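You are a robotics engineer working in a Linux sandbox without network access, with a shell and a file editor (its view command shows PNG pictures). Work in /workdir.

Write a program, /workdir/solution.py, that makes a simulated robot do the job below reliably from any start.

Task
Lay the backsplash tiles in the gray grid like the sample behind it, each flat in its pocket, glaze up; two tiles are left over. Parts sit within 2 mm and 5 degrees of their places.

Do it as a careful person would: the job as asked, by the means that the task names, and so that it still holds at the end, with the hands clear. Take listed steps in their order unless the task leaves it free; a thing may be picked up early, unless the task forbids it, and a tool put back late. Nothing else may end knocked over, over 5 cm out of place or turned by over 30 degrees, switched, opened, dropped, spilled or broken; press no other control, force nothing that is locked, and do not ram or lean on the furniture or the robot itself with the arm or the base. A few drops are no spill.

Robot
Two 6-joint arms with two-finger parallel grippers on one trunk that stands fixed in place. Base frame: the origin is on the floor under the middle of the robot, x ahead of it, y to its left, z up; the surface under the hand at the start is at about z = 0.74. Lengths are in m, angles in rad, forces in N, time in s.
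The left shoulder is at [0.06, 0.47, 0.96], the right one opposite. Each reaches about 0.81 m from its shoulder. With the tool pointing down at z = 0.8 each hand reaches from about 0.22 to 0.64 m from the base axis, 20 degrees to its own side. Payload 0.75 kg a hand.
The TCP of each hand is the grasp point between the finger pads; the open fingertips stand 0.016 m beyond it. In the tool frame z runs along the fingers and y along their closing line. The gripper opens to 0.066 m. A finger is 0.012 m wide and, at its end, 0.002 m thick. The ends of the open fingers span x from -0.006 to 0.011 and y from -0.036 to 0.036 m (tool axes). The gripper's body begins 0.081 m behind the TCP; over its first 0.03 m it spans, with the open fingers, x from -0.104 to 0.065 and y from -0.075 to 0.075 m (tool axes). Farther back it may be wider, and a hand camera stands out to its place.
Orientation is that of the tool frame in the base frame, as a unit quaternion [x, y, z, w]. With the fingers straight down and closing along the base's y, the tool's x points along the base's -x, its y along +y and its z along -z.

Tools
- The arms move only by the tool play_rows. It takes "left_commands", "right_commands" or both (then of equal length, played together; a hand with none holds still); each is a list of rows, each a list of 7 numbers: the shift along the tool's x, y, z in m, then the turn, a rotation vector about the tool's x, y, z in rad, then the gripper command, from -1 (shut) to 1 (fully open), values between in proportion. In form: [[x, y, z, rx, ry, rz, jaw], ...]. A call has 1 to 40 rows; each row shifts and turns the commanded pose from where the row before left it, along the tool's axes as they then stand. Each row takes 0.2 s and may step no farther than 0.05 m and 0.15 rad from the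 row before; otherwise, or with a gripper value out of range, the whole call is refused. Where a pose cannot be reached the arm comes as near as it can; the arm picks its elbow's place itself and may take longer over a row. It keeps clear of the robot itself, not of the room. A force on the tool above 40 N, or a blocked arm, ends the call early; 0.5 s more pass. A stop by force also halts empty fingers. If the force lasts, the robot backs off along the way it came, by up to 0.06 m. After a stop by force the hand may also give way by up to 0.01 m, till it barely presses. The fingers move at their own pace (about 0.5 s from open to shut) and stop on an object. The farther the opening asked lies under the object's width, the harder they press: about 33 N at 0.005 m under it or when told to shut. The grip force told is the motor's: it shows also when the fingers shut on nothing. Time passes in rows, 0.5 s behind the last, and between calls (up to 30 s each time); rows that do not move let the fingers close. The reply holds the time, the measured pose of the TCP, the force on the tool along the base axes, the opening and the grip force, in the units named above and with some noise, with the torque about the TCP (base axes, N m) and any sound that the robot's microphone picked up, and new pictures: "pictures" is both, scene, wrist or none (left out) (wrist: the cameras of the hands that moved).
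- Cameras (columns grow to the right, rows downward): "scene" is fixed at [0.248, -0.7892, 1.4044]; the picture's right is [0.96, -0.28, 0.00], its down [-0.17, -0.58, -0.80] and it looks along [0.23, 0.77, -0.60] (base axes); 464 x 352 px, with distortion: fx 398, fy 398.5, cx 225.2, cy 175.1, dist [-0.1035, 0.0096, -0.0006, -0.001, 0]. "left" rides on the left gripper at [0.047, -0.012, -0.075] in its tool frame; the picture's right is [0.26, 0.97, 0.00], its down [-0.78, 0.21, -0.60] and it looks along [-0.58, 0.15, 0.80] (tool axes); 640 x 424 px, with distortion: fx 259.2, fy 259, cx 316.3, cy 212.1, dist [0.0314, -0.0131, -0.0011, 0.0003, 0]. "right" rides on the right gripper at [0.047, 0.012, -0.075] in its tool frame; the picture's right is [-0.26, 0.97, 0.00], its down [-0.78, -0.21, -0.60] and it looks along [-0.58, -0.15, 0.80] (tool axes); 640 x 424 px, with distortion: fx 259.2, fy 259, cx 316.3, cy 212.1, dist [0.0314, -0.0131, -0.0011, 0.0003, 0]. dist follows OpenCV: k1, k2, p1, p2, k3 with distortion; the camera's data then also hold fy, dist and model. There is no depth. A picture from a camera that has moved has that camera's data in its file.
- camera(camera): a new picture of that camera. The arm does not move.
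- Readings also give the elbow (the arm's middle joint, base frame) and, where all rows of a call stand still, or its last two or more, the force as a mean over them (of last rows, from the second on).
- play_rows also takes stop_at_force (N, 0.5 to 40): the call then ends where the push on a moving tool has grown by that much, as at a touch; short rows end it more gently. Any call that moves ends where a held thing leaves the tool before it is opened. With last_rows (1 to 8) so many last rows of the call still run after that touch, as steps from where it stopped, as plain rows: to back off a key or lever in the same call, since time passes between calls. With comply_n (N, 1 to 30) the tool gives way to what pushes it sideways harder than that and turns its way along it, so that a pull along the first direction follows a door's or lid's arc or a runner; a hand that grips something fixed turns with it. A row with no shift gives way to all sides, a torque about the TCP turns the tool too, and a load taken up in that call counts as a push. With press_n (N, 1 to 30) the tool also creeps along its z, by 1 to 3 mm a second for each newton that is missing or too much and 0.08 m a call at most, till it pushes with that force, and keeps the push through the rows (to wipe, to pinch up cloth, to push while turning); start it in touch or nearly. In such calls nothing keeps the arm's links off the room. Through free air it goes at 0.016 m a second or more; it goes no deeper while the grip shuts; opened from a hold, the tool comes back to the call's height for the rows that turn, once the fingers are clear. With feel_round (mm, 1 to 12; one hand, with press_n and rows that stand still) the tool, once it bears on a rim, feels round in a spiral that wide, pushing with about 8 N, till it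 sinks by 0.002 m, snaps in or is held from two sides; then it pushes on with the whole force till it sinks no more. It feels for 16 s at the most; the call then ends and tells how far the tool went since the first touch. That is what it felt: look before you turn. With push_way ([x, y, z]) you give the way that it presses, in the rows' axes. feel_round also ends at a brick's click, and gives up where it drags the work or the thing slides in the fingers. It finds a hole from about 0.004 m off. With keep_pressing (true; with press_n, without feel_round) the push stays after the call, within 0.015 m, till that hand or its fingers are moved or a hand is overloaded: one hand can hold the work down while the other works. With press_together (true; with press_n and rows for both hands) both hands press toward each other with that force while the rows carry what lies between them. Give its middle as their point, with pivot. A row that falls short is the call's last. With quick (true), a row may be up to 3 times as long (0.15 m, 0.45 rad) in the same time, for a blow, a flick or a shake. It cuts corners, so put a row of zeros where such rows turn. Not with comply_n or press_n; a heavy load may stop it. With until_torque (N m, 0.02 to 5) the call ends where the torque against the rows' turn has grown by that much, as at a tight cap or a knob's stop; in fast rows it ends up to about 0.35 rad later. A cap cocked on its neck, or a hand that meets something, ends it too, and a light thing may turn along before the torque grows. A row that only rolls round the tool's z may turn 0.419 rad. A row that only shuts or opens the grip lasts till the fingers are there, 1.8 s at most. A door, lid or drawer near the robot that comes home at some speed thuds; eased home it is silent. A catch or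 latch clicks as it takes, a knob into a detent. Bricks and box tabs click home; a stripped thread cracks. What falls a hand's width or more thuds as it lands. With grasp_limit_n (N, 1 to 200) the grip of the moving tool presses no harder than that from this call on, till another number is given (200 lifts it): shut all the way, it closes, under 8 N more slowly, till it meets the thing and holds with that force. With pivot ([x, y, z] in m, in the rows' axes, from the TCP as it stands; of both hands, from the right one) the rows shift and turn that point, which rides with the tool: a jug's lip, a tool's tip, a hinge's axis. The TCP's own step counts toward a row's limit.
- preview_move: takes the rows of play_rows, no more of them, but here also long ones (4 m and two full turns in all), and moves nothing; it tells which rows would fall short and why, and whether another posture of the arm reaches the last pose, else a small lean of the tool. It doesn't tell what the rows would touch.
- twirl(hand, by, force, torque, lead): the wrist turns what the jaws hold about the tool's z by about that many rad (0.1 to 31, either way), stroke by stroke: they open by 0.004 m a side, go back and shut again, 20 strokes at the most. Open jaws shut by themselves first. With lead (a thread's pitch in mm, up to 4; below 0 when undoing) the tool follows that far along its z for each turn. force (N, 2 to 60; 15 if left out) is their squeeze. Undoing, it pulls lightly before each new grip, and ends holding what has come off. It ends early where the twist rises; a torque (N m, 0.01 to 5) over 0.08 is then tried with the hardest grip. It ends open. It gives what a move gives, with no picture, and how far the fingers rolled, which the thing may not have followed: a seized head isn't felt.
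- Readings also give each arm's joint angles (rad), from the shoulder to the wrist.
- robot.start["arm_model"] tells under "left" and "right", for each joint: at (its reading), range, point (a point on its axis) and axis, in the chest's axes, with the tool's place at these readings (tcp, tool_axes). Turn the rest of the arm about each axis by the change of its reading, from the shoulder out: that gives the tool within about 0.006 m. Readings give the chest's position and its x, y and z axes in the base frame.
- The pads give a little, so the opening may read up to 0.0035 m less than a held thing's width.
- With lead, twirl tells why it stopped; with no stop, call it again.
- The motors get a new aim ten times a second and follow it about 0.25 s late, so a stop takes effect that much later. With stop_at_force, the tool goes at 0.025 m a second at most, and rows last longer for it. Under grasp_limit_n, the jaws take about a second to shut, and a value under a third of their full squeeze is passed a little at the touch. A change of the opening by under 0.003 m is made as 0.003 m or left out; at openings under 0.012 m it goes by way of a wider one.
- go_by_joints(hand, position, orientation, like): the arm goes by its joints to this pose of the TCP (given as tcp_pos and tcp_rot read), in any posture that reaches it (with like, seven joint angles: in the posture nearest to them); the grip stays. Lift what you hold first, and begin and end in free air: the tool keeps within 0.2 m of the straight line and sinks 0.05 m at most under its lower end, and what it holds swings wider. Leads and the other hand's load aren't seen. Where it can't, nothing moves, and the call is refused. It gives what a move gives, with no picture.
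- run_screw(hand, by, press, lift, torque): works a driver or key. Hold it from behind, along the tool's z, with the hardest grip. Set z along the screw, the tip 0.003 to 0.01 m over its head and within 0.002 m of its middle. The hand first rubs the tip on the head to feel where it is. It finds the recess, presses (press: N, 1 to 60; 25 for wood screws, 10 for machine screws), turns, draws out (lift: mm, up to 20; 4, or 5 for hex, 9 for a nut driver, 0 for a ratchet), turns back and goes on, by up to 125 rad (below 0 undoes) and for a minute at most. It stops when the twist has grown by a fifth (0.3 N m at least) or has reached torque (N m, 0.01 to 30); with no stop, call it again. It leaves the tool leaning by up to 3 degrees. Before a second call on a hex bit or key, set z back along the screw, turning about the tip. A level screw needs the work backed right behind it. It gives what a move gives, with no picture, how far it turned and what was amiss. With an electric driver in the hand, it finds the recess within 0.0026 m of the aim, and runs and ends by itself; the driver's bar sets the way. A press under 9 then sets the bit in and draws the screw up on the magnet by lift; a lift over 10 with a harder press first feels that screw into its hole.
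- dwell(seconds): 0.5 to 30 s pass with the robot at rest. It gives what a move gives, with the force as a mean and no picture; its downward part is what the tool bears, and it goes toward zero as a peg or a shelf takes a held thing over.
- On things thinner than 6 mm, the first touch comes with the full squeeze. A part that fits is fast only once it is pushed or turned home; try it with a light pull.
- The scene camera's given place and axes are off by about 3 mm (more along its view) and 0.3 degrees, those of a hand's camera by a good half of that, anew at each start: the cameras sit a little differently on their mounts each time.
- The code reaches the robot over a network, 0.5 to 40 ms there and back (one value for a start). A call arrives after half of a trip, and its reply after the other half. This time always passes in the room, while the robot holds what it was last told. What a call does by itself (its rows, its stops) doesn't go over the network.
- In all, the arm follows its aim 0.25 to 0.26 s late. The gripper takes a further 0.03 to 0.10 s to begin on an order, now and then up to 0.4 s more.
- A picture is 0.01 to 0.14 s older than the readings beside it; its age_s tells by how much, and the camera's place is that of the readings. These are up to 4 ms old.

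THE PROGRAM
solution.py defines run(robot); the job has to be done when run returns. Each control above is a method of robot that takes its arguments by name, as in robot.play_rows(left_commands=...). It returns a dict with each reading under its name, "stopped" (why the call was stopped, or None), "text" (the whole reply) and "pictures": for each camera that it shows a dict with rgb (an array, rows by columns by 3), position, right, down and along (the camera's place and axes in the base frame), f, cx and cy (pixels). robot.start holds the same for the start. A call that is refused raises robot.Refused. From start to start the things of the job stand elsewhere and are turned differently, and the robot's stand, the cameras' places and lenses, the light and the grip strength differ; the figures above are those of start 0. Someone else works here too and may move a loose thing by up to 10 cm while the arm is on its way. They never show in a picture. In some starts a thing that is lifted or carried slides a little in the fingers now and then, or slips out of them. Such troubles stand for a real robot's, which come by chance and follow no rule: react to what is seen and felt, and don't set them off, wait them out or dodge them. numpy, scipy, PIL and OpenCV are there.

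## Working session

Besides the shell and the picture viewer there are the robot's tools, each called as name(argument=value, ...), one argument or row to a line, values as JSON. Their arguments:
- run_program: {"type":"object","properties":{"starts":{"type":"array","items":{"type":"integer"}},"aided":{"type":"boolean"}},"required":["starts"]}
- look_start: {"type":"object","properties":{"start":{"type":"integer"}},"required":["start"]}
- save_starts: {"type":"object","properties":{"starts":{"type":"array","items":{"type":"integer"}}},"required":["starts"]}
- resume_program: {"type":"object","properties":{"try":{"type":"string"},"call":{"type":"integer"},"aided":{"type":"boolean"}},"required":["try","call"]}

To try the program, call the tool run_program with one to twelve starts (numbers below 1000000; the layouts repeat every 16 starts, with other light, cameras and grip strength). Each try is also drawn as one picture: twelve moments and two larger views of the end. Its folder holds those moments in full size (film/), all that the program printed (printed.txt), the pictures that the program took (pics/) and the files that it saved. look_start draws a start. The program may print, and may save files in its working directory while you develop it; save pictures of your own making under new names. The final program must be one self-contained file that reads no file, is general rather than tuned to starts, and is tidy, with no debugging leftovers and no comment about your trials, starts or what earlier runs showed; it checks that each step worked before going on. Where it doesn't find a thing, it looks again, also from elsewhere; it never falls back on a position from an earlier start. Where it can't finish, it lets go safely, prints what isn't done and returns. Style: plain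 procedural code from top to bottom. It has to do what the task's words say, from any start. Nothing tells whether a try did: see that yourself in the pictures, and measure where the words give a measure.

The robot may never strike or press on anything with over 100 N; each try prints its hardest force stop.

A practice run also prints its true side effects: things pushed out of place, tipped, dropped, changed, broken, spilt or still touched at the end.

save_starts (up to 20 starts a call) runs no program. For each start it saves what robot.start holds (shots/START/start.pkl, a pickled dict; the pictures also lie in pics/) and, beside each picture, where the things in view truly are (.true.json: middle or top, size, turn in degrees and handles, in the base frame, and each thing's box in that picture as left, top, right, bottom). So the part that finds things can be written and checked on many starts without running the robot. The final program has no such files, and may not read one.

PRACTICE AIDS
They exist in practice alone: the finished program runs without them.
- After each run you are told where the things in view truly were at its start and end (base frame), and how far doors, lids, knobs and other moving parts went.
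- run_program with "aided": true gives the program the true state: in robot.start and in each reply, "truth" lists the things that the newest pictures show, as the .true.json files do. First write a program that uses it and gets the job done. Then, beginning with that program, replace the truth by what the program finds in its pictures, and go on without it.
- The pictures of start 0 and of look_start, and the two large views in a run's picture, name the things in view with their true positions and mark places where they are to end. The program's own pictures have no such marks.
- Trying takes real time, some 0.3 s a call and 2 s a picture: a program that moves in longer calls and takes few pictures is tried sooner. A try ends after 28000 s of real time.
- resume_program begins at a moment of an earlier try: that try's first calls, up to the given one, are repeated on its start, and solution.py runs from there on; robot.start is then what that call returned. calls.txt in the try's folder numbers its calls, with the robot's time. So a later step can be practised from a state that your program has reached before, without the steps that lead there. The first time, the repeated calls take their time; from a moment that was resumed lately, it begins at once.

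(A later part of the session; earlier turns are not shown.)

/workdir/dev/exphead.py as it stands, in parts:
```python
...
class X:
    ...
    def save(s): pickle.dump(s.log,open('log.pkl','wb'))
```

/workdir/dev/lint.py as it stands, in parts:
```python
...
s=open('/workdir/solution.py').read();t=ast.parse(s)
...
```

View /tmp/last2.png

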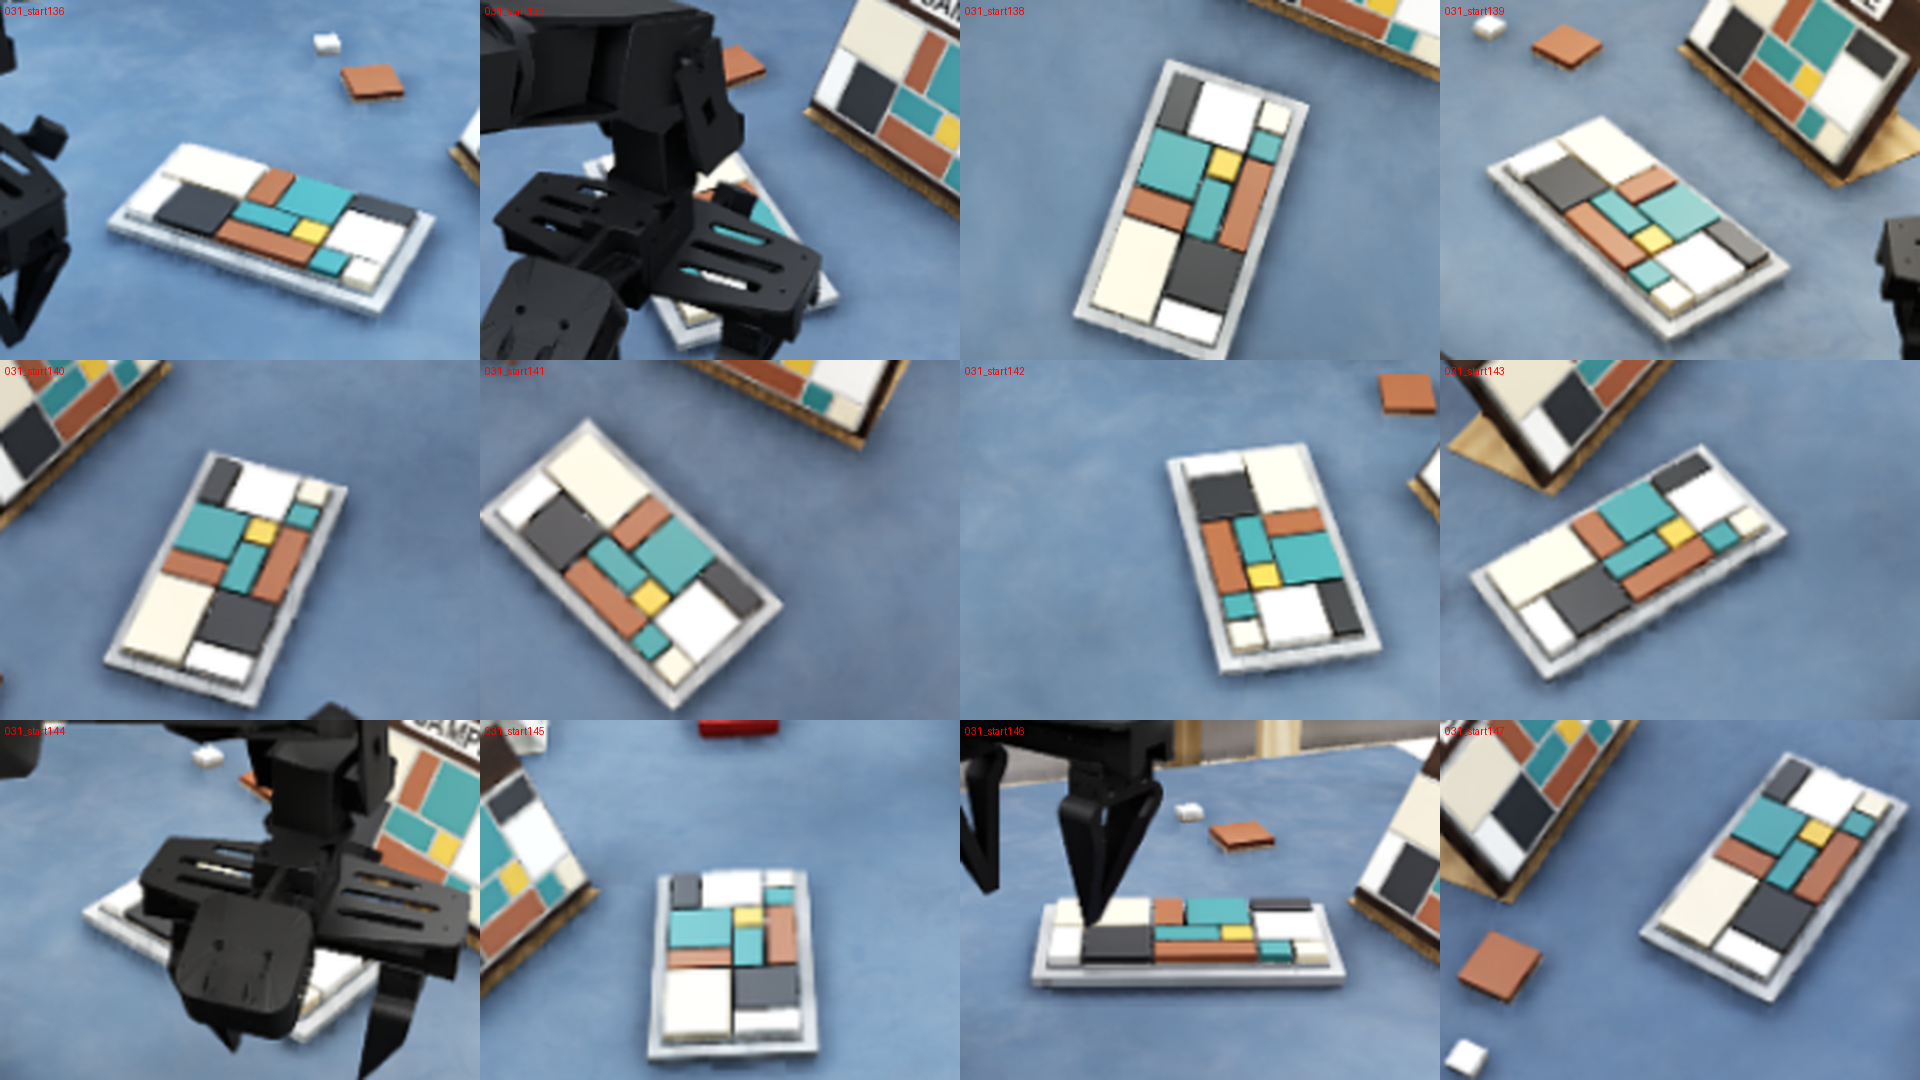

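View /tmp/x.png

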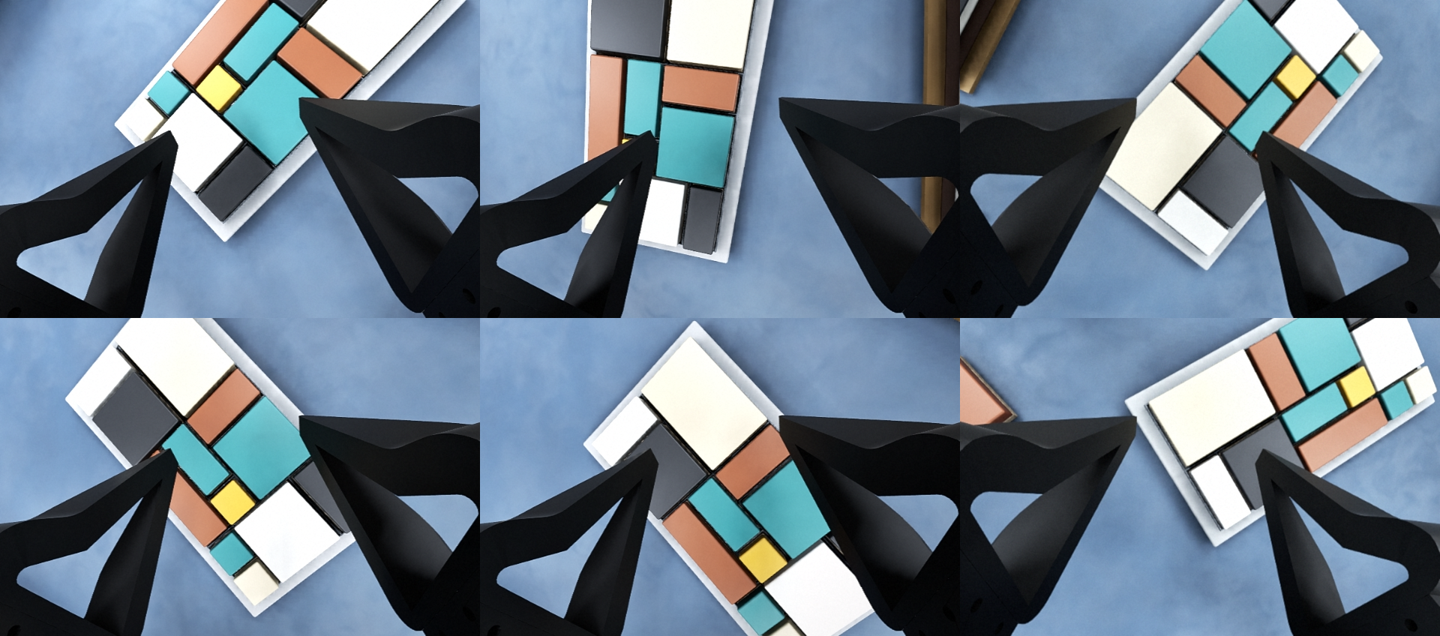

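```bash
cd /workdir && python - <<'E'
import glob
from PIL import Image
ps=sorted(glob.glob('runs/031_start144/pics/*.png'),key=lambda s:int(s.split('/')[-1].split('_')[0]))[-7:-1]
im=Image.new('RGB',(1920,848))
for i,p in enumerate(ps): im.paste(Image.open(p).convert('RGB'),(640*(i%3),424*(i//3)))
im.resize((1440,636)).save('/tmp/x.png')
E
cmp solution.py dev/final_030.py && cmp solution.py runs/031_start147/solution.py && echo same; python dev/lint.py; grep -nE "dbg|trace|truth|open\(|pickle|json|imwrite|sleep|TODO" solution.py; grep -n "^import\|^from" solution.py; head -20 solution.py; grep -l "left the tool" runs/03[01]_*/printed.txt | wc -l; cat runs/03[01]_*/printed.txt | sed 's/row [0-9]*/row N/' | sort | uniq -c
```

```text
same
unused top ['run']
long lines []
words []
dict keys set but not read ['R', 'axis', 'back', 'borderMode', 'cell', 'covers', 'default', 'depth', 'dtype', 'enough', 'f_scale', 'filled', 'fx', 'guess', 'how', 'initial', 'interpolation', 'keepdims', 'key', 'learn', 'like', 'loss', 'margin', 'max_nfev', 'minlength', 'near', 'orientation', 'others', 'p', 'pace', 'period', 'reaches', 'rest', 'reverse', 'roll', 'room', 'rough', 'search', 'skew', 'skip', 'slope', 'start', 'step', 'tips', 'x_scale', 'z']
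2:import cv2
3:import numpy as np
4:from scipy.optimize import least_squares, linear_sum_assignment
5:from scipy.spatial.transform import Rotation
"""Lay the backsplash tiles in the grid like the sample."""
import cv2
import numpy as np
from scipy.optimize import least_squares, linear_sum_assignment
from scipy.spatial.transform import Rotation

# ---------------------------------------------------------------- the work
TABLE = 0.74
THICK = 0.012                       # of a tile, and of the grid's board
FLOOR = TABLE + THICK               # the pockets' floor
RIB = 0.004                         # the ribs' height
PITCH, GROUT = 0.028, 0.003
BOARD = np.array([0.124, 0.068])    # half sizes of the grid
# The grid's pockets: column, row (0 is the sample's top row), width and height in cells.
POCKETS = [(0, 0, 3, 2), (3, 0, 1, 2), (4, 0, 2, 2), (6, 0, 2, 1), (6, 1, 2, 2), (0, 2, 1, 2),
           (1, 2, 2, 2), (3, 2, 2, 1), (5, 2, 1, 1), (3, 3, 3, 1), (6, 3, 1, 1), (7, 3, 1, 1)]
TRAY_RIM = TABLE + 0.022            # of the scrap tray beside the work
SPARE = 2                           # tiles that are left over
SAMPLE_MIDDLE, SAMPLE_SLOPE = 0.069, np.radians(60)     # its mosaic's middle above the table, and its slope

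8
     24 All 12 tiles are laid and were seen flat in their pockets.
      5 The left arm was stopped: stopped in row N (left hand): the held thing left the tool; the commanded pose is now the measured one
      6 The right arm was stopped: stopped in row N (right hand): the held thing left the tool; the commanded pose is now the measured one
```

View /tmp/x.png

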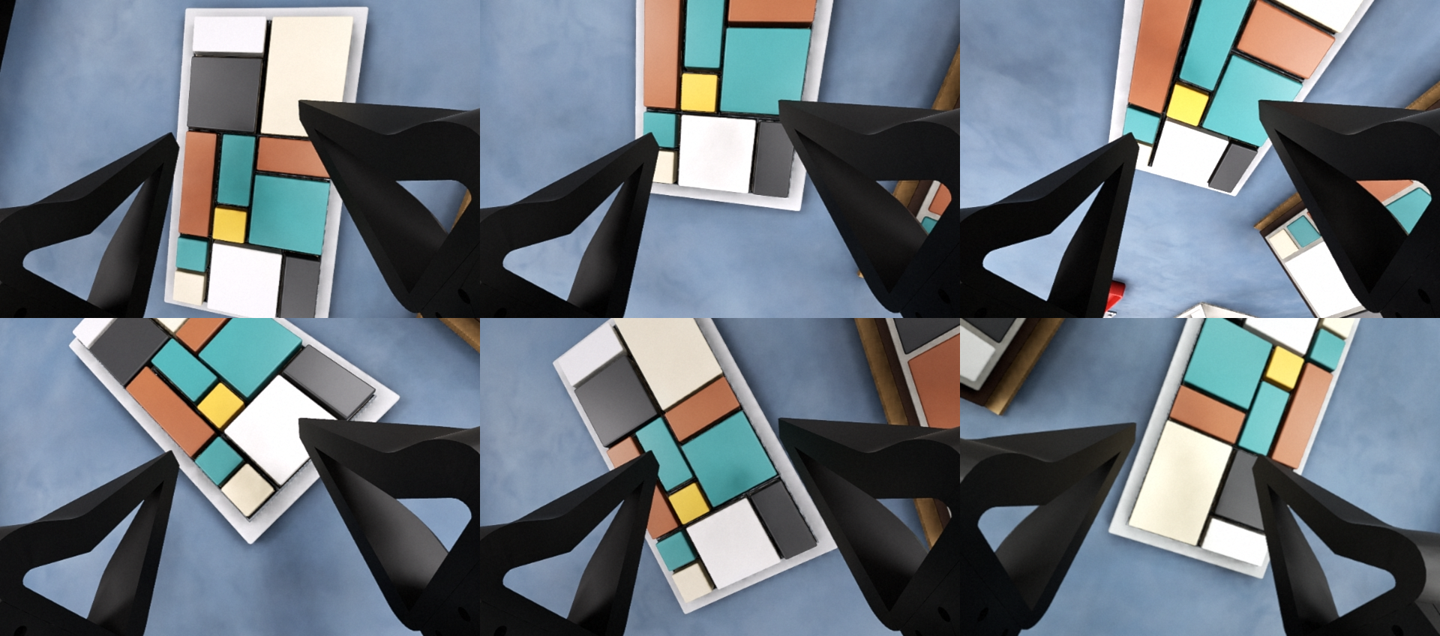

